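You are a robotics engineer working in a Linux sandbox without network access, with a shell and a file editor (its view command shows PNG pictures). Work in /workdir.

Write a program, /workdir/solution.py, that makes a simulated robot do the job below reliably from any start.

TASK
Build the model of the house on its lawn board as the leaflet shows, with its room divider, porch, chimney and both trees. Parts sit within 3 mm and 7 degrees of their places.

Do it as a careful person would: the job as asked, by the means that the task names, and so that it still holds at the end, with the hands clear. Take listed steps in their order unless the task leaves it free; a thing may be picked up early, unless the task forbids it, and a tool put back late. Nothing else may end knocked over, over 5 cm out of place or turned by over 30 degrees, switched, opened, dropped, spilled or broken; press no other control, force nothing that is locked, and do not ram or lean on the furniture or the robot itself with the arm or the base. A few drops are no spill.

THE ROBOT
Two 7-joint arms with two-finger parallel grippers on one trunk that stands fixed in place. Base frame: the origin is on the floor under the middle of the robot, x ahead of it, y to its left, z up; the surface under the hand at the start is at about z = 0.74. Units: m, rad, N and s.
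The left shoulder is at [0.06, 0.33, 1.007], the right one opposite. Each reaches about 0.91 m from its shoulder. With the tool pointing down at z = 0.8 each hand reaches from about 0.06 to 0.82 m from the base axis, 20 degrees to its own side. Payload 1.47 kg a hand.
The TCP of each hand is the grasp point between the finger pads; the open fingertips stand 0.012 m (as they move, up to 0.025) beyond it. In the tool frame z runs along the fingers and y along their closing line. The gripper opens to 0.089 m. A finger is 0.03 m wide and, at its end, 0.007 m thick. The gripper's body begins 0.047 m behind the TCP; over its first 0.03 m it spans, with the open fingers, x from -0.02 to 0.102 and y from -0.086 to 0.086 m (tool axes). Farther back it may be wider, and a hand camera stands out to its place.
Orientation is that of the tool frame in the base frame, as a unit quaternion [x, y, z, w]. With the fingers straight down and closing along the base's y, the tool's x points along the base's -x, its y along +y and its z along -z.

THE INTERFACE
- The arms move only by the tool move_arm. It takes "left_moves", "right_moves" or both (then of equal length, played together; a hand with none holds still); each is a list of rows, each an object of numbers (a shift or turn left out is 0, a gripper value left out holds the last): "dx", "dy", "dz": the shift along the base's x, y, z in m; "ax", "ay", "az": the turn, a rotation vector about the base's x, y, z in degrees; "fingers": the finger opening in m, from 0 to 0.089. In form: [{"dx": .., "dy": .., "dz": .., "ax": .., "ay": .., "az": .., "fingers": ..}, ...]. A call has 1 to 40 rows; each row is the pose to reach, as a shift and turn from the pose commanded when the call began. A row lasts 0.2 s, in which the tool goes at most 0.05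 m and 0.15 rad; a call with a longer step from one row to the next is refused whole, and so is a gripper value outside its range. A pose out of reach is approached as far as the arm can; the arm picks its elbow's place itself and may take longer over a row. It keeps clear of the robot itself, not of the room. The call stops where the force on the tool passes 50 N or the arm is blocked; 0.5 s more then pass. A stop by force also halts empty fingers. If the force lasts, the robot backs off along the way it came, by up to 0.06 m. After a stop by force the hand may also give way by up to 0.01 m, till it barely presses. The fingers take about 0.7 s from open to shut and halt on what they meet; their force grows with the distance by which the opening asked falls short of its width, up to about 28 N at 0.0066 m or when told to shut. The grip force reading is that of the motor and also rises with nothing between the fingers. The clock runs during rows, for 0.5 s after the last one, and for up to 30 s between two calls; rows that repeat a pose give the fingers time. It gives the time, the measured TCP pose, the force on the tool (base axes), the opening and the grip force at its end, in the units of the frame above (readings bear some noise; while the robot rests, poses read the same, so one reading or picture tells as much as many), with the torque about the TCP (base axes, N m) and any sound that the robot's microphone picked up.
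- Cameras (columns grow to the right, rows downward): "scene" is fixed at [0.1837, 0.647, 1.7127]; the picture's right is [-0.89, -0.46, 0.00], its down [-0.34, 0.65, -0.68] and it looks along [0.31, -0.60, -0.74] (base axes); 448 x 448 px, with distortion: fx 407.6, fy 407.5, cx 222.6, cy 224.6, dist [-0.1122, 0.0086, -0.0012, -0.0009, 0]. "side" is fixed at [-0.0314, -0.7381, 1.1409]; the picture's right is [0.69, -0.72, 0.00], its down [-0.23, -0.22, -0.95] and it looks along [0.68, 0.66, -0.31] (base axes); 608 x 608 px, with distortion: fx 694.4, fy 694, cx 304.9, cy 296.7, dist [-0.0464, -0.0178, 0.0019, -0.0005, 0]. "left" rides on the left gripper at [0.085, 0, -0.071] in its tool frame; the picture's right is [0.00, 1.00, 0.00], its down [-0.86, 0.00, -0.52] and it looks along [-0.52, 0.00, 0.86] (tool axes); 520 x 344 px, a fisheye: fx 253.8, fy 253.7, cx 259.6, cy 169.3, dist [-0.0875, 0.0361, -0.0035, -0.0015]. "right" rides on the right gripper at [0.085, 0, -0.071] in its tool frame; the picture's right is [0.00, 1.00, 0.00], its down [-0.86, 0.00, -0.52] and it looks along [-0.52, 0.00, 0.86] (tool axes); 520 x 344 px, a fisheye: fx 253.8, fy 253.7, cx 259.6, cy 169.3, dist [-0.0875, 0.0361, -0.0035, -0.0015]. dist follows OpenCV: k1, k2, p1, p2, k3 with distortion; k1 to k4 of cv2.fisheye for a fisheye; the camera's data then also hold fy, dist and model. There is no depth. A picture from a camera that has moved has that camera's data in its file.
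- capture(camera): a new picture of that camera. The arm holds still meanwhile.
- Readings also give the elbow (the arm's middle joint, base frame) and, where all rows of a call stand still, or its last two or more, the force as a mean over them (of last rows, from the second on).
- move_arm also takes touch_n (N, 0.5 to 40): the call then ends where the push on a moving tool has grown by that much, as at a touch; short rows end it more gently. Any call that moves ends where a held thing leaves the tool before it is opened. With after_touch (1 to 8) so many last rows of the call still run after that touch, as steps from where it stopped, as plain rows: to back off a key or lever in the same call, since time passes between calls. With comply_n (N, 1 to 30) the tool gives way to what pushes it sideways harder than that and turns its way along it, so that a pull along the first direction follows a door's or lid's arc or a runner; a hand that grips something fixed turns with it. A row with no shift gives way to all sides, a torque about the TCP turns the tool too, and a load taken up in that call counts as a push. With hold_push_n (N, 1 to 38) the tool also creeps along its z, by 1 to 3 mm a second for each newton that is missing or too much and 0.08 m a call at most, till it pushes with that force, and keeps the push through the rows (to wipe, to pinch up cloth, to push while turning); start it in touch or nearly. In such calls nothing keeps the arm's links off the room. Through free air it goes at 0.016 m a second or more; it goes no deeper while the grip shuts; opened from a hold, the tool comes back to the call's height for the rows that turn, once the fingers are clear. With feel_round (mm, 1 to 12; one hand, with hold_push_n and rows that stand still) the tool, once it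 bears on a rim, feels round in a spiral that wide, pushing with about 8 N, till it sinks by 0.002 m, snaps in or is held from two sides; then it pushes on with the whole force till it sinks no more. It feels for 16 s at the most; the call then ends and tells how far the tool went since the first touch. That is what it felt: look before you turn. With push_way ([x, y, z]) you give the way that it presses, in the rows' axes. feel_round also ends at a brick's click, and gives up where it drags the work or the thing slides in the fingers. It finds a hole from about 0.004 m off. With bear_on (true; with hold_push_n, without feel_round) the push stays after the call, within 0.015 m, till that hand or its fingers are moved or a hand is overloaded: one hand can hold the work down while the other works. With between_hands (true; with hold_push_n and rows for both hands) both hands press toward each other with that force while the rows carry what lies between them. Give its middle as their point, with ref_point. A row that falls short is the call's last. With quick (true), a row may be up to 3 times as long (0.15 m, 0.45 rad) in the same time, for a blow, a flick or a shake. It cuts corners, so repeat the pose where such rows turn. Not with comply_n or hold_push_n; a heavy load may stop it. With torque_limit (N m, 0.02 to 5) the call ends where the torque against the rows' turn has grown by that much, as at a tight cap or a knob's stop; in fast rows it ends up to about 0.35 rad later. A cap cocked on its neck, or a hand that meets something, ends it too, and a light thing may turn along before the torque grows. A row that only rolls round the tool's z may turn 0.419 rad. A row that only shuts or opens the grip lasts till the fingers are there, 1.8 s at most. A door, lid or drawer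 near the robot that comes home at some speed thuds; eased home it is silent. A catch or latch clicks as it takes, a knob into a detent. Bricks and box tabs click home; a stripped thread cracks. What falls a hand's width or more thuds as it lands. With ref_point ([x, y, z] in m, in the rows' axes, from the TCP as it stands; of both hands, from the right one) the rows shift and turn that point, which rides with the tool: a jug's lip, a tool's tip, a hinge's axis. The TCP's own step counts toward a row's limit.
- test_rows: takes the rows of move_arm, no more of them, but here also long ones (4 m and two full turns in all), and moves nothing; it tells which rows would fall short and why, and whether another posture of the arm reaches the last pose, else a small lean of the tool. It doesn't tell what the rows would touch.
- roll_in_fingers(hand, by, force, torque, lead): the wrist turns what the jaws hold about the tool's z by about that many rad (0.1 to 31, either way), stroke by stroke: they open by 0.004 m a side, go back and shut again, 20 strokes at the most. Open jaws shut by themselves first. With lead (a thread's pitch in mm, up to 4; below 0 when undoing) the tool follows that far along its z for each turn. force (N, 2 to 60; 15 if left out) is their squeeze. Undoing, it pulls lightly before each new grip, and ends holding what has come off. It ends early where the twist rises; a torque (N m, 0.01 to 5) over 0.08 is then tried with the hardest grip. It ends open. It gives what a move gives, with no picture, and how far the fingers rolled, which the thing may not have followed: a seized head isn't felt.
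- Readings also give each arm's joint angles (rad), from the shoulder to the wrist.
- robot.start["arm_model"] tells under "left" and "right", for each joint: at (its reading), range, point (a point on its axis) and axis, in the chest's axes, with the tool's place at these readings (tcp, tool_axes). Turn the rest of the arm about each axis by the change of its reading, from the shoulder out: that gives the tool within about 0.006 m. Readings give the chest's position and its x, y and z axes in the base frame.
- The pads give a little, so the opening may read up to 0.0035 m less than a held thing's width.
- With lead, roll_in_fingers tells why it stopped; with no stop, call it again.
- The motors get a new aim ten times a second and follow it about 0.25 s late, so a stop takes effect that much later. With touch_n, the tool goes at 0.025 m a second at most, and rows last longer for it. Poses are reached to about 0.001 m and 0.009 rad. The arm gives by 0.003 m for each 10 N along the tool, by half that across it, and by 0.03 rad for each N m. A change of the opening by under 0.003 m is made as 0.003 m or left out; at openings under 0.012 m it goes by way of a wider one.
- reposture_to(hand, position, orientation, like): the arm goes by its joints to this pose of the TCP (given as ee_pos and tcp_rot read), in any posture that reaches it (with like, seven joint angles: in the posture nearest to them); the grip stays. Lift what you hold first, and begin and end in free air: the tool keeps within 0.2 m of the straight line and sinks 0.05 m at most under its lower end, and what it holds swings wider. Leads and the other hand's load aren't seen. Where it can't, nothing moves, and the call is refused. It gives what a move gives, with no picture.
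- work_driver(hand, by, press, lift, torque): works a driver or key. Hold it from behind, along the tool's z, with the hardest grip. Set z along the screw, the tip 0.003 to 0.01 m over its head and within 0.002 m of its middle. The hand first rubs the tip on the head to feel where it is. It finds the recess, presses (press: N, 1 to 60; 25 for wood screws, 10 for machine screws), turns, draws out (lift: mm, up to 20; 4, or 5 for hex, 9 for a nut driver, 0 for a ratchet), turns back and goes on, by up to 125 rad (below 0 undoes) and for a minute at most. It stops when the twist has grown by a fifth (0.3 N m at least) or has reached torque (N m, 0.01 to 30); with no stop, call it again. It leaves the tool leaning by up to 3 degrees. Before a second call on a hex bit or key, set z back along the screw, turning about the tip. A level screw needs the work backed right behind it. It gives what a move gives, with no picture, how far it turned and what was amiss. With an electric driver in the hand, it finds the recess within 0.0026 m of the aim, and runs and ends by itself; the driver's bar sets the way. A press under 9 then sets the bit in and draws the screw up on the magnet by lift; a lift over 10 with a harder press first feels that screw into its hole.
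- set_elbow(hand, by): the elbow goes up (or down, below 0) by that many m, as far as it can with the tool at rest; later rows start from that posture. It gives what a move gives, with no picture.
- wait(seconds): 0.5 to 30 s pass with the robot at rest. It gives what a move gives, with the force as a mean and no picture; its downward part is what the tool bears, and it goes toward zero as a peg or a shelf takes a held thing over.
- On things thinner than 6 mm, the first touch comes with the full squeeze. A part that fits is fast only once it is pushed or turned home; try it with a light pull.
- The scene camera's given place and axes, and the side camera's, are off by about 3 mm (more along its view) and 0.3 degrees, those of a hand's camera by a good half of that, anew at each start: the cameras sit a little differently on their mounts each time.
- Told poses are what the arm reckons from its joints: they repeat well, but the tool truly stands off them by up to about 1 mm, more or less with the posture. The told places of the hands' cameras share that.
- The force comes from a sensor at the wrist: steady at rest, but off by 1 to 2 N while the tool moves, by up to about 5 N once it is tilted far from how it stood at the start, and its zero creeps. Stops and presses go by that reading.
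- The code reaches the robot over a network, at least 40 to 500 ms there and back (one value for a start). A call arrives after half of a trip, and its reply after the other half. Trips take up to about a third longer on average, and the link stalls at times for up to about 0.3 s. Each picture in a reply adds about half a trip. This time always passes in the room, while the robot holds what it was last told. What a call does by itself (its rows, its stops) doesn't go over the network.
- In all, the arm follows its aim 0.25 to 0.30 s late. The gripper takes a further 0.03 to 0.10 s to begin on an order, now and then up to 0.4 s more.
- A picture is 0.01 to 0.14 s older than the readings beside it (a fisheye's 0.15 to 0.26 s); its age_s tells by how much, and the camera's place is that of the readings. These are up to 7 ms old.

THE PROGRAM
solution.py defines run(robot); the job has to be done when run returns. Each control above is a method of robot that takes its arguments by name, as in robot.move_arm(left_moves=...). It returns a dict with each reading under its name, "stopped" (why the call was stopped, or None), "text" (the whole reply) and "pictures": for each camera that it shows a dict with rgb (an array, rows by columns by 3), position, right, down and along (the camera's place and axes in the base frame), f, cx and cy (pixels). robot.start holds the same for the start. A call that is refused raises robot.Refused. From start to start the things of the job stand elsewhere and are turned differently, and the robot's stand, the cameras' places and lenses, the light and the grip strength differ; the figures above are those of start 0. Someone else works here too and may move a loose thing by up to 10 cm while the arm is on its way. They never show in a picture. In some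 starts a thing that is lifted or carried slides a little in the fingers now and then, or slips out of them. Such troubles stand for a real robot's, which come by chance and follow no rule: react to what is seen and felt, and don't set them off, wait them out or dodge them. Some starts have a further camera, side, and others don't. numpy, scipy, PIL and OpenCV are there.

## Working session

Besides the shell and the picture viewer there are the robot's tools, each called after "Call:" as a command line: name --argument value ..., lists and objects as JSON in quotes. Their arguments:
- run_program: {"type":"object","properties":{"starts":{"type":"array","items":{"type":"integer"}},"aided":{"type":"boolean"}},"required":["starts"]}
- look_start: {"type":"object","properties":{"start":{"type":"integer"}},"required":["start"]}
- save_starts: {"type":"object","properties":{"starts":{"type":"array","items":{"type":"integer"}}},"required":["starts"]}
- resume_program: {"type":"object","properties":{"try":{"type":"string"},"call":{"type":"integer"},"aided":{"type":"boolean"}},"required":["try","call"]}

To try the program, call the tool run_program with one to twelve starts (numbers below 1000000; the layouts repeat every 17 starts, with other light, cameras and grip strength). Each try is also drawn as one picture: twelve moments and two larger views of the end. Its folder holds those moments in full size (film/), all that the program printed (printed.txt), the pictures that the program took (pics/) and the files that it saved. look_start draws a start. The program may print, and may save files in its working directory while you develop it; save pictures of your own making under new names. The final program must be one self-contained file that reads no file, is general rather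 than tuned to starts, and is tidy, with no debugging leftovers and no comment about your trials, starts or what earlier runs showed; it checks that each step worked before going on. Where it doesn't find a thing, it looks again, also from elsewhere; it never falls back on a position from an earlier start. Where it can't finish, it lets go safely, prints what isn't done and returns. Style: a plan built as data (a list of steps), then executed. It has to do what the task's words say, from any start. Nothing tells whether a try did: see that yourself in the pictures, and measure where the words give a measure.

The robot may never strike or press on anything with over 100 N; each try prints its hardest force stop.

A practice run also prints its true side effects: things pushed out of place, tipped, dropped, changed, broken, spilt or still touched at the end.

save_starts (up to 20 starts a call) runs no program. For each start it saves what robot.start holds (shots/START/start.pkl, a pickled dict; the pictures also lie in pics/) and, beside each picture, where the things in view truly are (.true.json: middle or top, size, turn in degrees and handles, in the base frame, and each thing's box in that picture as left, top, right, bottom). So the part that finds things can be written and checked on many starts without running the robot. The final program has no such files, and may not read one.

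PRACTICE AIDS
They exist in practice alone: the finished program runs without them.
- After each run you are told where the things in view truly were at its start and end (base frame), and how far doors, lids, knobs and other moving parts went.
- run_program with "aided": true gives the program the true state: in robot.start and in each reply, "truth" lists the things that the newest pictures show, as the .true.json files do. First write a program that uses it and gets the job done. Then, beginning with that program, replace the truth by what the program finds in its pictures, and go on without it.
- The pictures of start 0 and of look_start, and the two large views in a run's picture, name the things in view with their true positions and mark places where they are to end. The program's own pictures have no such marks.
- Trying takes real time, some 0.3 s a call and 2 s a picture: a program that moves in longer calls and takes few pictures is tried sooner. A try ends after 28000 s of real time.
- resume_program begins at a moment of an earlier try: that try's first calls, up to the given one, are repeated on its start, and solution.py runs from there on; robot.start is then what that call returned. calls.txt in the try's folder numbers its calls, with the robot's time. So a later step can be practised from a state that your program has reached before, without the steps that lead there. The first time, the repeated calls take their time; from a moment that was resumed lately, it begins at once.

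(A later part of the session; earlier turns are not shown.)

```bash
cd /workdir; cat src/3_*.py
```

```text
# ---------------------------------------------------------------------------- the gripper

def finger_reach(opening):
    """How far the fingertips stand beyond the TCP."""
    return np.sqrt(0.055 ** 2 - (opening / 2 - 0.009) ** 2) - 0.0292


@lru_cache(maxsize=None)
def finger_shape(opening):
    """The two fingers in the tool's frame."""
    inner, tip = opening / 2 / MM + 0.2, finger_reach(opening) / MM - 2.5
    outline = [(-16, tip - 40), (16, tip - 40), (16, tip - 2.7), (13.3, tip), (-13.3, tip), (-16, tip - 2.7)]
    return Shape([solid for side in (-1, 1) for solid in (
        plate(outline, (side * inner, side * (inner + 5.9)), "black"),
        box((-8, 8), (side * (inner + 4), side * (inner + 12.7)), (tip - 40, tip - 8), "black"))])


def gripper_boxes(opening):
    """Boxes around the fingers, knuckles, body, camera and wrist: lower and upper corners."""
    inner, tip = opening / 2 / MM, finger_reach(opening) / MM
    boxes = []
    for half, ys, zs in ((15, (0, 7), (tip - 42, tip)), (10, (0, 14), (tip - 42, tip - 8)),
                         (18, (3, 20), (tip - 58, tip - 41)), (18, (3, 34), (-50, tip - 52)),
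                         (12, (3, 44), (-60, tip - 59))):
        for side in (-1, 1):
            low, high = sorted(side * (inner + y) for y in ys)
            boxes.append([(-half, low, zs[0]), (half, high, zs[1])])
    boxes += [[(-22, -58, -75), (22, 58, -46)], [(-38, -58, -140), (38, 58, -70)],
              [(66, -24, -98), (106, 24, -56)], [(30, -10, -135), (85, 10, -85)],
              [(-68, -24, -135), (-30, 24, -95)], [(-48, -48, -200), (48, 48, -135)],
              [(-85, -85, -310), (85, 85, -200)]]
    return np.array(boxes) * MM


@lru_cache(maxsize=None)
def gripper_shade(opening):
    """All of the gripper that can hide something from a camera, fingers apart."""
    boxes = gripper_boxes(opening)[4:-1] / MM
    return Shape([box(*zip(*corners), "black") for corners in boxes], spacing=20 * MM)


# ---------------------------------------------------------------------------- vision

COLOUR_TABLE = np.array(list(COLOURS.values()))
TABLE_COLOUR, BLACK, UNKNOWN = COLOUR_NAMES.index("table"), COLOUR_NAMES.index("black"), -1
COARSE = 2          # pixels to a cell of the colour maps


class View:
    """One picture of a hand camera."""

    def __init__(self, picture, correction):
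        axes = np.array([picture["right"], picture["down"], picture["along"]]).T
        self.frame = pose(picture["position"], Rotation.from_matrix(axes).as_matrix()) @ correction
        self.image = np.asarray(picture["rgb"], np.float32)
        self.focal = np.array([picture["f"], picture.get("fy", picture["f"])])
        self.centre = np.array([picture["cx"], picture["cy"]])
        self.distortion = np.append(np.asarray(picture["dist"])[::-1], 1)
        self.grey, self.table, self.grippers = None, None, []
        self._maps = None

    @property
    def origin(self):
        return self.frame[:3, 3]

    def project(self, points):
        local = (points - self.origin) @ self.frame[:3, :3]
        aside = np.hypot(local[..., 0], local[..., 1]) + 1e-12
        angle = np.minimum(np.arctan2(aside, local[..., 2]), 1.5)
        scale = angle * np.polyval(self.distortion, angle ** 2) / aside
        return local[..., :2] * scale[..., None] * self.focal + self.centre

    def rays(self, pixels):
        flat = (pixels - self.centre) / self.focal
        bent = np.linalg.norm(flat, axis=-1, keepdims=True)
        angles = np.linspace(0, 1.5, 300)
        angle = np.interp(bent, angles * np.polyval(self.distortion, angles ** 2), angles)
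        return np.concatenate([unit(flat) * np.sin(angle), np.cos(angle)], axis=-1) @ self.frame[:3, :3].T

    def shows(self, pixels, border=0):
        size = np.array(self.image.shape[1::-1]) - 1
        inside = np.all((pixels >= border) & (pixels <= size - border), axis=-1)
        return inside & (np.linalg.norm(pixels - self.centre, axis=-1) < 250 - border)

    def colours(self, pixels):
        maps = pixels.astype(np.float32)
        return cv2.remap(self.image, maps[..., 0], maps[..., 1], cv2.INTER_LINEAR,
                         borderMode=cv2.BORDER_REPLICATE)

    def tints(self, colours):
        logs = np.log(colours * (140 / self.grey) + 6) - np.log(146)
        return np.stack([logs[..., 0] - logs[..., 1], logs[..., 2] - logs[..., 1], logs.mean(axis=-1)], axis=-1)

    def likeness(self, colours, kinds):
        """How much colours look like those of the kit, from 0 to 1."""
        table = COLOUR_TABLE[kinds]
        misfit = np.sum(((self.tints(colours) - table[..., :3]) / table[..., 3:]) ** 2, axis=-1)
        return np.where(kinds == UNKNOWN, 0.5, 1 / (1 + (misfit / 9) ** 2))

    def cast(self, rays, things):
        """Distance, colour and surface normal of what the model holds along these rays."""
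        distance = np.where(rays[:, 2] < -0.05, (self.table - self.origin[2]) / np.minimum(rays[:, 2], -0.05), 9.0)
        colour = np.where(distance < 9, TABLE_COLOUR, UNKNOWN)
        normal = np.tile(Z, (len(rays), 1))
        for thing in dict.fromkeys((*things, *self.grippers)):
            towards = thing.middle - self.origin
            near = np.flatnonzero(towards @ towards - np.maximum(rays @ towards, 0) ** 2 < thing.shape.radius ** 2)
            if len(near):
                rotation = thing.frame[:3, :3]
                reach, kind, facing = thing.shape.cast(apply(inverse(thing.frame), self.origin), rays[near] @ rotation)
                first = reach < distance[near]
                near = near[first]
                distance[near], normal[near] = reach[first], facing[first] @ rotation.T
                colour[near] = kind[first]
        return distance, colour, normal

    def balance(self, things, widths, with_tint):
        """Adjusts grey, the table's colour in this picture, by those pixels that look as expected."""
        pixels = np.mgrid[10:self.image.shape[1]:12, 10:self.image.shape[0]:12].reshape(2, -1).T
        rays = self.rays(pixels)
        distance, kinds, _ = self.cast(rays, things)
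        usable = self.shows(pixels, 8) & (kinds != BLACK) & (distance < 0.6) \
            & (self.origin[0] + distance * rays[:, 0] > 0.42)
        colours = self.colours(pixels[None])[0][usable]
        for width in widths:
            misfit = self.tints(colours) - COLOUR_TABLE[kinds[usable], :3]
            alike = (np.abs(misfit[:, :2]).max(axis=1) < width) & (colours[:, 1] > 50)
            if alike.sum() > 20:
                red, blue, bright = np.median(misfit[alike], axis=0)
                self.grey = self.grey * np.exp(bright + with_tint * (np.array([red, 0, blue]) - (red + blue) / 3))

    def maps(self):
        """Rays of a coarse grid of pixels, and the likeness of each cell to each colour."""
        if self._maps is None:
            small = cv2.resize(self.image, None, fx=1 / COARSE, fy=1 / COARSE, interpolation=cv2.INTER_AREA)
            cells = np.stack(np.meshgrid(*map(np.arange, small.shape[1::-1])), axis=-1)
            pixels = (cells + 0.5) * COARSE - 0.5
            likeness = self.likeness(small[:, :, None], np.arange(len(COLOURS)))
            self._maps = self.rays(pixels), self.shows(pixels), likeness.astype(np.float32)
        return self._maps


def find_edges(view, thing, things, reach):
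    """Points on a thing's visible edges, their sideways directions in pixels per metre, how many
    pixels that way the picture has its edge, and how much each can be trusted."""
    shape = thing.shape
    sight = apply(inverse(thing.frame), view.origin) - shape.edge_points
    first, second = (np.sum(normals * sight, axis=1) > 0 for normals in shape.edge_normals)
    span = np.linalg.norm(np.cross(shape.edge_ways, sight), axis=1) / np.sum(sight ** 2, axis=1)
    spacing = 4 if shape.radius > 0.09 else 2
    keep = ((first != second) | (first & shape.edge_sharp)) & (shape.edge_rank * span * view.focal[0] > spacing)
    points, ways = apply(thing.frame, shape.edge_points[keep]), shape.edge_ways[keep] @ thing.frame[:3, :3].T
    keep = view.shows(view.project(points), 4)
    points, ways = points[keep], ways[keep]

    sight = points - view.origin
    distance = np.linalg.norm(sight, axis=1)
    aside = unit(np.cross(sight, ways))
    nudge = aside * (distance * 1.5 / view.focal[0])[:, None]
    hit = view.cast(unit(np.vstack([sight, sight - nudge, sight + nudge])), things)
    depth, kinds, normals = (np.split(values, 3) for values in hit)
    differ = (kinds[1] != kinds[2]) | (np.sum(normals[1] * normals[2], axis=1) < 0.8) \
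        | (np.abs(depth[1] - depth[2]) > 0.01)
    keep = (depth[0] > distance - 0.5 * MM) & differ & ((kinds[1] != BLACK) | (kinds[2] != BLACK))
    if not keep.any():
        return np.zeros((0, 3)), np.zeros((0, 3)), np.zeros(0), np.zeros(0), np.zeros(0, bool)
    points, ways, aside, before, after = (v[keep] for v in (points, ways, aside, kinds[1], kinds[2]))

    pixels = view.project(points)
    along = unit(view.project(points + 0.1 * MM * ways) - pixels)
    across = along[:, ::-1] * [1, -1]
    scale = np.sum((view.project(points + 0.1 * MM * aside) - pixels) * across, axis=1) / (0.1 * MM)
    across *= np.sign(scale)[:, None]
    steps = np.arange(-reach - 2.5, reach + 2.6, 0.5)
    lines = pixels[:, None] + steps[:, None] * across[:, None]
    colours = sum(view.colours(lines + k * along[:, None]) for k in (-1, 0, 1)) / 3
    change = np.linalg.norm(colours[:, 4:] - colours[:, :-4], axis=2)
    lower, middle, upper = change[:, 2:-4], change[:, 3:-3], change[:, 4:-2]
    likely = (view.likeness(colours[:, :-10], before[:, None]) + 0.1) \
        * (view.likeness(colours[:, 10:], after[:, None]) + 0.1)
    worth = middle / (middle + 20) * np.sqrt(likely) * ((middle >= lower) & (middle > upper) & (middle > 5))
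    best = np.arange(len(points)), np.argmax(worth / (1 + (steps[5:-5] / reach) ** 2), axis=1)
    finer = 0.25 * (lower - upper)[best] / np.minimum((lower + upper - 2 * middle)[best], -1e-6)
    offsets = steps[5:-5][best[1]] + np.clip(finer, -0.25, 0.25)
    return points, aside * np.abs(scale)[:, None], offsets, worth[best], before != after


class Freedom:
    """Things, or a camera, that may be off as one: by about shift (mm) and tilt (degrees)."""

    def __init__(self, members, shift, tilt, axes=np.eye(3), pivot=None):
        self.members, self.axes = members, axes
        self.pivot = members[0].middle if pivot is None else pivot
        self.spread = np.r_[np.ones(3) * shift * MM, np.ones(3) * np.radians(tilt)]

    def slopes(self, points, ways):
        return np.hstack([ways @ self.axes, np.cross(points - self.pivot, ways) @ self.axes])

    def moved(self, frame, change):
        return shifted(turned(frame, turn(self.axes @ change[3:]), self.pivot), self.axes @ change[:3])


def fit(freedoms, views, things, reaches=(8, 5, 3, 2, 2)):
    """Moves things and cameras until the model's edges lie on those in the pictures.

    Gives, for each of the things, how many of its edge points were found and how many were sought.
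    """
    starts = {member: member.frame for freedom in freedoms for member in freedom.members}
    movers = [member for member in starts if isinstance(member, Thing)]
    pairs, things = list(itertools.product(views, movers)), [*movers, *things]
    stiffness = np.diag(np.concatenate([freedom.spread for freedom in freedoms]) ** -2)
    change = np.zeros(len(stiffness))
    for reach in reaches:
        found = [find_edges(view, thing, things, reach) for view, thing in pairs]
        slopes = np.vstack([np.hstack([each.slopes(*edges[:2]) * ((thing in each.members) - (view in each.members))
                                       for each in freedoms]) for (view, thing), edges in zip(pairs, found)])
        offsets, worth, distinct = (np.concatenate([edges[k] for edges in found]) for k in (2, 3, 4))
        step = np.zeros(len(change))
        for width in np.geomspace(reach, max(0.7, reach / 4), 5):
            weights = worth / (1 + ((offsets - slopes @ step) / width) ** 2) ** 2
            step = np.linalg.solve(slopes.T @ (slopes * weights[:, None]) + stiffness,
                                   slopes.T @ (weights * offsets) - stiffness @ change)
        change += step
        for member, frame in starts.items():
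            for freedom, share in zip(freedoms, change.reshape(-1, 6)):
                frame = freedom.moved(frame, share) if member in freedom.members else frame
            member.frame = frame
    agree = distinct & (np.abs(offsets - slopes @ step) < 1.3) & (worth > 0.15)
    owners = np.repeat([movers.index(thing) for _, thing in pairs], [len(edges[0]) for edges in found])
    return {thing: np.array([agree[owners == k].sum(), distinct[owners == k].sum()]) for k, thing in enumerate(movers)}


def visible(view, points, things):
    sight = points - view.origin
    free = view.cast(unit(sight), things)[0] > np.linalg.norm(sight, axis=1) - 1.5 * MM
    return free & view.shows(view.project(points))


def colour_match(group, views, things, count=200):
    """The share of a group's visible surface that has the right colour, and its size in pixels."""
    right = size = 0
    for view, thing in itertools.product(views, group):
        shape, frame = thing.shape, thing.frame
        points, normals = apply(frame, shape.points[:count]), shape.normals[:count] @ frame[:3, :3].T
        sight = view.origin - points
        pixels = np.maximum(np.sum(sight * normals, axis=1), 0) / np.linalg.norm(sight, axis=1) ** 3 \
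            * shape.area / count * view.focal[0] ** 2 * visible(view, points, [*group, *things])
        right += pixels @ view.likeness(view.colours(view.project(points)[None])[0], shape.point_colours[:count])
        size += pixels.sum()
    return right / max(size, 1), size


class Evidence:
    """How much better a group of things would explain a picture than the rest of the model does."""

    def __init__(self, view, others):
        self.view = view
        rays, valid, likeness = view.maps()
        depth, colour, _ = view.cast(rays.reshape(-1, 3), others)
        self.depth, colour = depth.reshape(valid.shape), colour.reshape(valid.shape)
        explained = np.take_along_axis(likeness, colour[..., None], axis=2)
        self.gain = (likeness - np.maximum(explained, 0.35)) * (valid & (colour != BLACK))[..., None]

    def seeds(self, colour):
        """Rays through the cells that have this colour and are not yet explained."""
        cells = cv2.erode((self.gain[..., colour] > 0.3).astype(np.uint8), np.ones((2, 2), np.uint8))
        return self.view.maps()[0][cells > 0]

    def score(self, points, normals, colours, areas):
        """The gain, in pixels, from surface points of several trial poses."""
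        view = self.view
        sight = view.origin - points
        distance = np.linalg.norm(sight, axis=-1)
        cells = np.floor((view.project(points) + 0.5) / COARSE).astype(int)
        column, row = (np.clip(cells[..., k], 0, self.depth.shape[1 - k] - 1) for k in (0, 1))
        seen = (column == cells[..., 0]) & (row == cells[..., 1]) & (distance < self.depth[row, column] + 0.006)
        pixels = np.maximum(np.sum(sight * normals, axis=-1), 0) / distance ** 3 * areas * view.focal[0] ** 2
        return np.sum(self.gain[row, column, colours] * pixels * seen, axis=-1), np.sum(pixels * seen, axis=-1)


class Search:
    """Looks for a group of things by their colours, trying many poses of the first of them."""

    def __init__(self, group, views, things):
        self.random = np.random.default_rng(1)
        self.evidence = [Evidence(view, [thing for thing in things if thing not in group]) for view in views]
        self.places = [np.eye(4) if thing is group[0] else inverse(group[0].frame) @ thing.frame for thing in group]
        count = 150 if len(group) == 1 else 80
        parts = [(apply(place, shape.points[:count]), shape.normals[:count] @ place[:3, :3].T,
                  shape.point_colours[:count], np.full(count, shape.area / count))
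                 for place, shape in zip(self.places, (thing.shape for thing in group))]
        self.points, self.normals, self.colours, self.areas = map(np.concatenate, zip(*parts))
        self.middle = group[0].shape.middle

    def rate(self, frames):
        """Gain and visible size, in pixels, at each of these poses."""
        rotations = np.swapaxes(frames[:, :3, :3], 1, 2)
        points, normals = self.points @ rotations + frames[:, None, :3, 3], self.normals @ rotations
        return np.sum([each.score(points, normals, self.colours, self.areas) for each in self.evidence], axis=0)

    def guesses(self, rests, count):
        """Poses, turned and slid from resting ones, that cover a pixel of the right colour."""
        colour = np.bincount(self.colours, self.areas * (self.colours != COLOUR_NAMES.index("soil"))).argmax()
        seeds = [np.hstack([np.tile(each.view.origin, (len(rays), 1)), rays])
                 for each in self.evidence for rays in [each.seeds(colour)]]
        seeds = np.vstack(seeds)
        seeds = seeds[seeds[:, 5] < -0.3]
        if not len(seeds):
            return np.zeros((0, 4, 4))
        seeds = self.random.choice(seeds, count)
        frames = self.random.choice(rests, count)
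        frames[:, :3, :3] = turn(self.random.uniform(0, 2 * np.pi, (count, 1)) * Z) @ frames[:, :3, :3]
        points = np.einsum("nij,nj->ni", frames[:, :3, :3], self.random.choice(self.points[self.colours == colour], count))
        reach = (points[:, 2] + frames[:, 2, 3] - seeds[:, 2]) / seeds[:, 5]
        frames[:, :2, 3] = (seeds[:, :3] + reach[:, None] * seeds[:, 3:] - points)[:, :2]
        return frames

    def improve(self, frames, shift, tilt, axes=np.eye(3), keep=8, rounds=7, tries=30):
        """Lets the best few unlike poses climb by ever smaller random steps; best first."""
        frames = frames[np.argsort(-self.rate(frames)[0])]
        best = []
        for frame in frames[:300]:
            if len(best) < keep and all(np.abs((frame - other)[:3] * [1, 1, 1, 20]).max() > 0.4 for other in best):
                best.append(frame)
        best = np.array(best)
        for size in np.geomspace(1, 0.12, rounds):
            steps = self.random.normal(size=(len(best) * tries, 6)) * np.r_[np.array(shift) * MM, np.radians(tilt)] * size
            steps[::tries] = 0
            trials = np.repeat(best, tries, axis=0)
            middles = trials[:, :3, :3] @ self.middle + trials[:, :3, 3] + steps[:, :3] @ axes.T
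            trials[:, :3, :3] = turn(steps[:, 3:] @ axes.T) @ trials[:, :3, :3]
            trials[:, :3, 3] = middles - trials[:, :3, :3] @ self.middle
            gains = self.rate(trials)[0].reshape(len(best), tries)
            best = trials.reshape(len(best), tries, 4, 4)[np.arange(len(best)), gains.argmax(axis=1)]
        return best[np.argsort(-gains.max(axis=1))]
```

```bash
cd /workdir; cat src/4_*.py src/5_*.py
```

```text
# ---------------------------------------------------------------------------- the arms

DOWN = np.diag([-1.0, 1.0, -1.0])
WIDE_OPEN = 0.089
HAND_LENGTH, WRIST_OFFSET, ARM_LENGTH = 0.247, 0.076, 0.649


class Arm:
    """The joints of one arm, and the poses that it can reach."""

    def __init__(self, start, side):
        model = start["arm_model"][side]
        chest = pose(start["chest position"], np.transpose(start["chest axes"]))
        self.zero = np.array(model["at"])
        self.limits = np.transpose(model["range"]) + [[0.2], [-0.2]]
        self.limits[0, [3, 5]] = 0.55, 0.3      # the elbow and the wrist stay a little bent
        self.points = apply(chest, np.array(model["point"]))
        self.axes = unit(np.array(model["axis"]) @ chest[:3, :3].T)
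        self.tool = chest @ pose(model["tcp"], np.transpose(model["tool_axes"]))
        self.shoulder = self.points[0]

    def stretch(self, tools):
        """How far the arm must be stretched for these poses of the tool; at 1 it is straight."""
        along = tools[..., :3, 2]
        way = self.shoulder - tools[..., :3, 3] + HAND_LENGTH * along
        height = np.sum(way * along, axis=-1)
        aside = np.linalg.norm(way - height[..., None] * along, axis=-1)
        return np.hypot(height, aside - WRIST_OFFSET) / ARM_LENGTH

    def roll(self, tools):
        """Roughly the angle of the last joint: zero when the camera is on the far side of the hand."""
        outward = tools[..., :3, 3] - HAND_LENGTH * tools[..., :3, 2] - self.shoulder
        sideways = np.cross(Z, outward)
        return np.arctan2(np.sum(tools[..., :3, 0] * sideways, axis=-1), -np.sum(tools[..., :3, 1] * sideways, axis=-1))

    def forward(self, joints):
        frame, points, axes = np.eye(4), [], []
        for point, axis, rotation in zip(self.points, self.axes, turn(self.axes * (joints - self.zero)[:, None])):
            points.append(apply(frame, point))
            axes.append(frame[:3, :3] @ axis)
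            frame = frame @ pose(point - rotation @ point, rotation)
        return frame @ self.tool, np.array(points), np.array(axes)

    def follow(self, path, joints):
        """The joint angles at the end of a path, with the elbow kept as it is; None if it is out of reach."""
        for goal in path:
            for _ in range(25):
                tool, points, axes = self.forward(joints)
                error = np.r_[goal[:3, 3] - tool[:3, 3], 0.3 * turn_vector(goal[:3, :3] @ tool[:3, :3].T)]
                if np.linalg.norm(error) < MM:
                    break
                slopes = np.vstack([np.cross(axes, tool[:3, 3] - points).T, 0.3 * axes.T]) * (np.arange(7) != 2)
                step = slopes.T @ np.linalg.solve(slopes @ slopes.T + 1e-4 * np.eye(6), error)
                joints = np.clip(joints + step * min(1, 0.4 / np.abs(step).max()), *self.limits)
            else:
                return None
        return joints

    def posture(self, goal):
        """Joint angles with the elbow up that reach a pose, or None."""
        outward = goal[:3, 3] - HAND_LENGTH * goal[:3, 2] - self.shoulder
        heading, mirror = np.arctan2(outward[1], outward[0]), self.axes[0, 2]
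        return self.follow([goal], np.array([heading * mirror, 0.4, 0, 1.5, 0, 1.2, -self.roll(goal) * mirror]))


class Hand:
    """Moves one gripper and knows where it is."""

    def __init__(self, robot, side):
        self.robot, self.side, self.arm = robot, side, Arm(robot.start, side)
        self.outward = np.sign(self.arm.shoulder[1])
        self.tool = Thing("tool", None)
        self.read(robot.start)
        self.mount = inverse(self.frame) @ View(robot.start["pictures"][side], np.eye(4)).frame
        self.correction, self.grey = np.eye(4), np.full(3, 140.0)

    @property
    def frame(self):
        return self.tool.frame

    def read(self, reply):
        rotation = Rotation.from_quat(reply[f"{self.side}_tcp_rot"]).as_matrix()
        self.tool.frame = pose(reply[f"{self.side}_ee_pos"], rotation)
        self.width = reply[f"{self.side}_grip_width"]

    def rows(self, path, **extra):
        rows = []
        for frame in path:
            shift = frame[:3, 3] - self.frame[:3, 3]
            twist = np.degrees(turn_vector(frame[:3, :3] @ self.frame[:3, :3].T))
            rows.append(dict(zip(("dx", "dy", "dz", "ax", "ay", "az"), np.r_[shift, twist].tolist()), **extra))
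        return {f"{self.side}_moves": rows}

    def can_follow(self, path):
        return "short" not in self.robot.test_rows(**self.rows(path))["text"]

    def move(self, *corners, step=0.035, touch=None, **extra):
        """Goes through these poses in straight lines; tells whether it got there without a touch."""
        path = trace([self.frame, *corners], step) + [corners[-1]]
        for part in np.array_split(path, (len(path) + 19) // 20):
            reply = self.robot.move_arm(**self.rows(part, **extra), **({"touch_n": touch} if touch else {}))
            self.read(reply)
            if reply["stopped"] and touch and "as much as was asked" in reply["stopped"]:
                return False
            if reply["stopped"] or "out of reach" in reply["text"]:
                raise Trouble(f"the {self.side} hand was stopped: {reply['stopped'] or 'out of reach'}")
        return True

    def shift(self, way, **options):
        return self.move(shifted(self.frame, way), **options)

    def grip(self, opening):
        self.read(self.robot.move_arm(**self.rows([self.frame] * 2, fingers=float(opening))))

    def reposture(self, goal, joints):
        try:
            self.read(self.robot.reposture_to(hand=self.side, position=goal[:3, 3].tolist(), like=joints.tolist(),
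                                              orientation=Rotation.from_matrix(goal[:3, :3]).as_quat().tolist()))
        except self.robot.Refused as refusal:
            raise Trouble(f"the {self.side} arm can't change its posture: {refusal}")

    def outline(self):
        """The fingers and the rest of the gripper as things."""
        opening = round(self.width, 3)
        return [Thing("fingers", finger_shape(opening), self.frame), Thing("body", gripper_shade(opening), self.frame)]

    def look(self):
        view = View(self.robot.capture(camera=self.side)["pictures"][self.side], self.correction)
        self.tool.frame = view.frame @ inverse(self.mount @ self.correction)
        view.grey = self.grey
        return view

    def calibrate(self, views):
        """Finds how the camera really sits, from where the open fingers appear in its pictures."""
        errors = []
        for view in views:
            told = view.frame
            fingers = Thing("fingers", finger_shape(round(self.width, 4)), told @ inverse(self.mount))
            others, view.grippers = view.grippers, []
            fit([Freedom([view], 3, 0.15, pivot=view.origin), Freedom([fingers], 0.01, 0.01)], [view], [],
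                reaches=(10, 6, 4, 2, 2))
            error, view.frame, view.grippers = inverse(told) @ view.frame, told, others
            errors.append(np.r_[error[:3, 3], turn_vector(error[:3, :3])])
        error = np.median(errors, axis=0)
        self.correction, self.grey = pose(error[:3], turn(error[3:])), np.median([view.grey for view in views], axis=0)
        for view in views:
            view.frame = view.frame @ self.correction


# ---------------------------------------------------------------------------- the table

LEVEL = np.array([1, 1, 0.3]), np.array([0.15, 0.15, 1])      # how freely a resting thing shifts and turns


class Scene:
    """What is believed to be on the table, kept up to date from pictures."""

    def __init__(self):
        self.table = 0.74
        self.stands = {name: Thing(name, SHAPES[name]) for name in ("board", "rack", "holder")}
        self.parts = [Thing(name, SHAPES[name], place, self.stands[stand])
                      for stand, stock in STOCK.items() for name, place in stock]
        self.parts += [Thing(name, SHAPES[name]) for name in ("roof", "canopy", "maple", "fir")]
        self.everything = [*self.stands.values(), *self.parts]

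    @property
    def known(self):
        return [thing for thing in self.everything if (thing.base or thing).local is not None]

    @property
    def loose(self):
        """The things that rest on the table by themselves, found or not."""
        return [thing for thing in self.everything if thing.base is None]

    def group(self, root):
        return [root, *(part for part in self.parts if part.base is root)]

    def cloud(self, without=()):
        return np.vstack([apply(thing.frame, thing.shape.cloud) for thing in self.known if thing not in without])

    def resting(self, root, shift=4, tilt=3):
        """The freedom of a loose thing with all that stands on it."""
        if root.name in self.stands:
            return Freedom(self.group(root), shift * LEVEL[0], tilt * LEVEL[1])
        return Freedom([root], shift * np.array([1, 1, 0.5]), tilt)

    def measure(self, freedoms, views, judged=None):
        """Fits things to the pictures; if those judged do not match them then, all is put back."""
        before = {member: member.frame for freedom in freedoms for member in freedom.members}
        counts = fit(freedoms, views, self.known)
        if all(self.matches(group, counts, views) for group in judged or [freedoms[0].members]):
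            return True
        for member, frame in before.items():
            member.frame = frame
        return False

    def matches(self, group, counts, views):
        found, sought = sum(counts[thing] for thing in group)
        share = colour_match(group, views, self.known)[0]
        return sought >= 12 and found > 0.5 * sought and share > (0.2 if found > 0.8 * sought else 0.45)

    def rests(self, root):
        """The poses, over the origin, in which a loose thing may be found."""
        if root.name in self.stands:
            return np.array([root.resting(np.eye(3), self.table)])
        rotations = [np.eye(3), *(about(*way) for way in LYING.get(root.name, [(X, 90), (X, -90)]))]
        return np.array([root.resting(rotation, self.table + height * MM) for rotation in rotations for height in (0, 10, 20)])

    def search(self, root, views):
        """Looks for a loose thing anywhere in these pictures."""
        before, group = root.local, self.group(root)
        root.frame = np.eye(4)
        search = Search(group, views, self.known)
        frames = search.guesses(self.rests(root), 1500 if root.name in self.stands else 4000)
        if len(frames):
            frames = search.improve(frames, (12, 12, 0), (0, 0, 12))
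            trials = list(frames[:2])
            if root.name not in self.stands:
                trials += list(search.improve(frames, (6, 6, 6), (10, 10, 10))[:2])
            for root.frame in trials:
                if self.measure([self.resting(root, 5, 4)], views):
                    if root.name == "roof":
                        self.turn_roof(root, views)
                    return True
        root.local = before
        return False

    def turn_roof(self, roof, views):
        """Turns the model of the roof so that its chimney hole is on the dark patch."""
        votes = 0
        for view, side in itertools.product(views, (1, -1)):
            points = np.array([(end * (50 + x), side * (28 + y), RIDGE + 5.6 - PITCH * (28 + y))
                               for end in (side, -side) for x in (-4, 0, 4) for y in (-4, 0, 4)])
            points = apply(roof.frame, points * MM)
            if visible(view, points, self.known).all():
                hole, slates = np.split(np.log(view.colours(view.project(points)[None])[0] + 6), 2)
                votes += side * abs(hole.mean() - slates.mean())
        if votes < 0:
            roof.frame = roof.frame @ socket(0, 0, 180, 0)

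    def locate(self, root, views):
        """Finds a loose thing in these pictures, first of all where it was seen last."""
        return (root.local is not None and self.measure([self.resting(root)], views)) or self.search(root, views)

    def review(self, view):
        """Notices loose things that someone has moved, and finds them again if they are in view."""
        for root in self.loose:
            if root.local is not None:
                share, size = colour_match(self.group(root), [view], self.known)
                if share < 0.55 and size > 300:
                    self.locate(root, [view])
```

```bash
cd /workdir; cat src/6_*.py
```

```text
# ---------------------------------------------------------------------------- planning

# The width at which the pads pinch each part, and where: along it and above its foot; in millimetres.
PINCHES = {
    "divider": (8, [(x, 58) for x in (0, -28, 28)]),
    "door": (8, [(0, 41)]),
    "doorway wall": (8, [(x, 65) for x in (0, -28, 28, -56, 56)]),
    "window wall": (8, [(x, 65) for x in (0, -28, 28, -56, 56)]),
    "gable": (8, [(0, 95), (-28, 80), (28, 80)]),
    "column": (10, [(0, 44)]),
    "canopy": (80, [(0, 5)]),
    "roof": (9.6, [(x, 57) for x in (0, -25, 25, -50, 50)]),
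    "chimney": (22, [(0, 133)]),
    "maple": (38, [(0, 44)]),
    "fir": (34, [(0, 31)]),
}
FLYING_HEIGHT = 0.26    # over the table, where an arm may change its posture
STAND_OFF = 0.045       # from a grasp, where the hand takes its last look


@lru_cache(maxsize=None)
def grasps(name):
    """Poses of the tool in a part's frame, and how much worse each holds it than the best."""
    width, points = PINCHES[name]
    by_point = name in (*ROUND, "chimney")
    angles = range(-100, 101, 10) if by_point else range(-50, 51, 10)
    pads = {(0, 12): 0, (0, 7): 0.6, (5, 7): 0.8, (-5, 7): 0.8, (5, 4.5): 1.6, (-5, 4.5): 1.6} if by_point else \
        {(0, 12): 0, (0, 7): 0.3, (0, 4): 0.6, (0, 1): 1, (0, -2): 1.6, (0, -5): 2.5}
    holds, costs = [], []
    for (x, z), angle, (aside, depth), flip in itertools.product(points, angles, pads, (0, 180)[:1 + (name == "roof")]):
        rotation = about(Y, angle) @ about(Z, flip) @ DOWN
        pad = np.array([aside * MM, 0, finger_reach(width * MM) - depth * MM])
        holds.append(pose(np.array([x, 0, z]) * MM - rotation @ pad, rotation))
        costs.append(pads[aside, depth] + (x / 50) ** 2)
    return np.array(holds), np.array(costs)


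def jaw(name):
    """The width of a part between the pads, and the opening with which the fingers go round it."""
    width = PINCHES[name][0] * MM
    return width, min(width + (0.014 if width > 0.02 else 0.011), WIDE_OPEN)


def backed(tool, distance):
    return shifted(tool, -distance * tool[:3, 2])


class Envelope:
    """The room that the gripper needs at some opening."""

    def __init__(self, opening, fingers=1.5 * MM, body=4 * MM):
        self.boxes = gripper_boxes(opening)
        self.boxes += np.where(np.arange(len(self.boxes)) < 4, fingers, body)[:, None, None] * [[-1], [1]]
        corners = np.vstack([list(itertools.product(*box.T)) for box in self.boxes])
        self.corners = corners[ConvexHull(corners).vertices]

    def extent(self, tools, axis):
        """The corners' coordinates along an axis of the base."""
        return tools[..., axis, :3] @ self.corners.T + tools[..., axis, 3:]

    def hits(self, tool, cloud):
        points = apply(inverse(tool), cloud)
        points = points[np.all((points > self.corners.min(axis=0)) & (points < self.corners.max(axis=0)), axis=1)]
        return any(np.all((points > low) & (points < high), axis=1).any() for low, high in self.boxes)


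def touches(shape, frame, cloud, margin):
    points = apply(inverse(frame), cloud)
    points = points[np.all((points > shape.hull.min(axis=0) - margin) & (points < shape.hull.max(axis=0) + margin), axis=1)]
    return bool(len(points)) and shape.depth(points).min() < margin


@dataclass
class Transfer:
    """A way for one hand to move a part."""
    hand: Hand
    start: np.ndarray       # the part's pose before
    goal: np.ndarray        # and after
    hold: np.ndarray        # the tool's pose in the part's frame
    joints: np.ndarray      # the posture in which the hand arrives over the part
    descent: list           # the tool's poses from there to its stand-off
    route: list             # and from over the start to over the goal


class Planner:
    """Chooses hands, grasps and paths that keep clear of what is in the scene."""

    def __init__(self, scene, hands):
        self.scene, self.hands = scene, hands

    def ascent(self, hand, tool):
        """Poses from this one up to the flying height, drawing in as far as the arm needs to."""
        path, top = [tool], self.scene.table + FLYING_HEIGHT
        limit = max(0.96, hand.arm.stretch(tool))
        while path[-1][2, 3] < top - MM:
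            tool = shifted(tool, Z * min(0.04, top - tool[2, 3]))
            while hand.arm.stretch(tool) > limit:
                tool = shifted(tool, 0.005 * unit((hand.arm.shoulder - tool[:3, 3]) * [1, 1, 0]))
            path.append(tool)
        return path

    def strain(self, tools, envelope, farthest):
        """How awkward poses of the tool are for each hand; infinite where they can't be had."""
        tilt = np.degrees(np.arccos(np.clip(-tools[..., 2, 2], -1, 1)))
        heights = envelope.extent(tools, 2) - self.scene.table
        room = np.all((heights > 0) & (envelope.extent(tools, 0) < farthest + 0.15 * heights), axis=-1)
        costs = []
        for hand in self.hands:
            stretch = hand.arm.stretch(tools)
            cost = (tilt / 35) ** 2 + (np.maximum(stretch - 0.9, 0) / 0.05) ** 2 + 0.5 * stretch \
                + np.maximum(np.abs(hand.arm.roll(tools)) - 2.3, 0) * 2
            costs.append(np.where(room & (stretch < 0.985), cost, np.inf))
        return np.array(costs)

    def options(self, part, frames):
        """The part's poses that look like these, the tool's poses for each grasp of them, and their strain."""
        alike = (np.asarray(frames)[:, None] @ part.symmetries()).reshape(-1, 4, 4)
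        tools = alike @ grasps(part.name)[0][:, None]
        board = self.scene.stands["board"]
        farthest = max(apply(thing.frame, thing.shape.hull)[:, 0].max() for thing in (board, part)) + 0.055
        return alike, tools, self.strain(tools, Envelope(jaw(part.name)[1]), farthest)

    def effort(self, part, frame):
        """The least strain with which a part can be held at some pose."""
        return np.min(self.options(part, [frame])[2].min(axis=(0, 2)) + grasps(part.name)[1])

    def transfers(self, part, starts, goals, ignoring=()):
        """Ways to move a part from one of some poses to one of some others, the easiest first."""
        if not len(starts) or not len(goals):
            return
        holds, penalties = map(np.copy, grasps(part.name))
        width, opening = jaw(part.name)
        shut, spread = Envelope(width + 1.5 * MM, 0, 2 * MM), Envelope(opening)
        cloud = self.scene.cloud(without=(part, *ignoring))
        frames, tools, costs = zip(*(self.options(part, each) for each in (starts, goals)))
        strays = self.scene.cloud(without=(part, *ignoring, *(each for each in self.scene.parts if each.base)))
        if len(starts) == 1 and any(touches(part.shape, shifted(starts[0], Z * lift * MM), strays, MM) for lift in (12, 24, 36)):
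            return

        @lru_cache(maxsize=None)
        def is_free(end, grasp, index):
            tool = tools[end][grasp, index]
            return not any(spread.hits(each, cloud) for each in (tool, backed(tool, STAND_OFF / 2), backed(tool, STAND_OFF),
                                                                 shifted(tool, 0.02 * Z), shifted(tool, 0.05 * Z)))

        for _ in range(4000):
            totals = costs[0].min(axis=2) + costs[1].min(axis=2) + penalties
            side, grasp = np.unravel_index(totals.argmin(), totals.shape)
            if totals[side, grasp] == np.inf:
                return
            hand, (first, second) = self.hands[side], (cost[side, grasp] for cost in costs)
            rolls = [hand.arm.roll(each[grasp]) for each in tools]
            pairs = first[:, None] + second + 0.15 * np.abs(rolls[0][:, None] - rolls[1])
            i, j = np.unravel_index(pairs.argmin(), pairs.shape)
            pick, place = tools[0][grasp, i], tools[1][grasp, j]
            if shut.hits(holds[grasp], part.shape.cloud):
                penalties[grasp] = np.inf
            elif not is_free(1, grasp, j) or hand.arm.posture(place) is None:
                second[j] = np.inf
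            elif not is_free(0, grasp, i) or not (arrival := self.arrival(hand, pick, spread, cloud)):
                first[i] = np.inf
            else:
                second[j] = np.inf
                route = self.route(hand, part.shape, holds[grasp], pick, place, arrival[0], opening, cloud)
                if route:
                    start = frames[0][i - i % len(part.symmetries())]
                    hold = inverse(start) @ pick
                    yield Transfer(hand, start, place @ inverse(hold), hold, *arrival[1:], route)

    def arrival(self, hand, pick, envelope, cloud):
        """The posture at a grasp, that at the flying height over it, and the way down to the stand-off."""
        path = self.ascent(hand, backed(pick, STAND_OFF))
        low = hand.arm.posture(pick)
        high = None if low is None else hand.arm.follow(path, low)
        if high is not None and not any(envelope.hits(tool, cloud) for tool in path):
            return low, high, path[::-1]

    def route(self, hand, shape, hold, pick, place, joints, opening, cloud):
        """The lowest free way over from one grasp pose to another that the arm can follow, or None."""
        change = Rotation.from_matrix(place[:3, :3] @ pick[:3, :3].T)
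        spin = (2 * np.arctan2(*change.as_quat()[2:]) + np.pi) % (2 * np.pi) - np.pi
        lean = turn_vector(turn(-spin * Z) @ change.as_matrix())
        envelope, inward = Envelope(opening, 0.01, 0.01), unit((hand.arm.shoulder - pick[:3, 3]) * [1, 1, 0])
        for spin, bow in itertools.product((spin, spin - 2 * np.pi * np.sign(spin)), (0, 0.08)):
            count = 2 + int(max(gap(pick, place)[0] / 0.03, (abs(spin) + np.linalg.norm(lean)) / 0.13))
            path = np.array([pose(between(pick, place, share)[:3, 3] + bow * np.sin(np.pi * share) * inward,
                                  turn(share * spin * Z) @ turn(share * lean) @ pick[:3, :3])
                             for share in np.linspace(0, 1, count)])
            path[:, 2, 3] += 0.03
            for tool in path:
                while envelope.hits(tool, cloud) or touches(shape, tool @ inverse(hold), cloud, 0.015) \
                        or min(envelope.extent(tool, 2).min(), apply(tool @ inverse(hold), shape.hull)[:, 2].min()) \
                        < self.scene.table + 0.015:
                    tool[2, 3] += 0.01
            steps = np.abs(np.arange(count)[:, None] - np.arange(count))
            path[:, 2, 3] = np.max(path[:, 2, 3] - 0.012 * np.maximum(steps - 1, 0), axis=1)
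            if hand.arm.stretch(path).max() < 0.99 and hand.arm.follow([*path, place], joints) is not None:
                return list(path)

    def spots(self, part, area, reserved):
        """Free places on the table for a part, as it lies now but turned anyhow; the best first."""
        cell = 0.005
        taken = np.vstack([self.scene.cloud(without=[part]), *reserved])[:, :2]
        free = np.ones(((area[1] - area[0]) / cell + 1).astype(int), np.uint8)
        cells = ((taken - area[0]) / cell).astype(int)
        free[tuple(cells[np.all((cells >= 0) & (cells < free.shape), axis=1)].T)] = 0
        room = cv2.distanceTransform(free, cv2.DIST_L2, 3) * cell
        rests = self.scene.rests(part)[::3]
        rest = rests[np.argmax(rests[:, 2, 2] * part.frame[2, 2] + np.linalg.norm(rests[:, 2, :2], axis=1)
                               * np.linalg.norm(part.frame[2, :2]))]
        found = []
        for degrees in range(0, 360, 30):
            frame = turned(rest, about(Z, degrees), np.zeros(3))
            outline = apply(frame, part.shape.cloud[::len(part.shape.cloud) // 80])[:, :2]
            places = np.mgrid[area[0, 0]:area[1, 0]:0.02, area[0, 1]:area[1, 1]:0.02].reshape(2, -1).T
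            places = places[np.all((places + outline.min(axis=0) > area[0]) & (places + outline.max(axis=0) < area[1]), axis=1)]
            cells = ((places[:, None] + outline - area[0]) / cell).astype(int)
            clear = room[cells[..., 0], cells[..., 1]].min(axis=1)
            worth = np.minimum(clear, 0.05) - 0.05 * np.linalg.norm(places - part.middle[:2], axis=1)
            found += [(worth[k], shifted(frame, np.r_[places[k], 0])) for k in np.argsort(-worth)[:90:6] if clear[k] > 0.02]
        return [frame for _, frame in sorted(found, key=lambda pair: -pair[0])]

    def lookout(self, hand, point):
        """A pose of the tool from which its camera watches a point from the side, and the posture there."""
        for degrees, distance in itertools.product((70, 50, 90), (0.23, 0.27)):
            rotation = about(Z, -hand.outward * degrees)
            tool = pose(np.r_[point[:2], self.scene.table + 0.235] - distance * rotation[:, 0],
                        rotation @ about(Y, -25) @ DOWN)
            joints = hand.arm.posture(tool)
            if joints is not None:
                yield tool, joints
```

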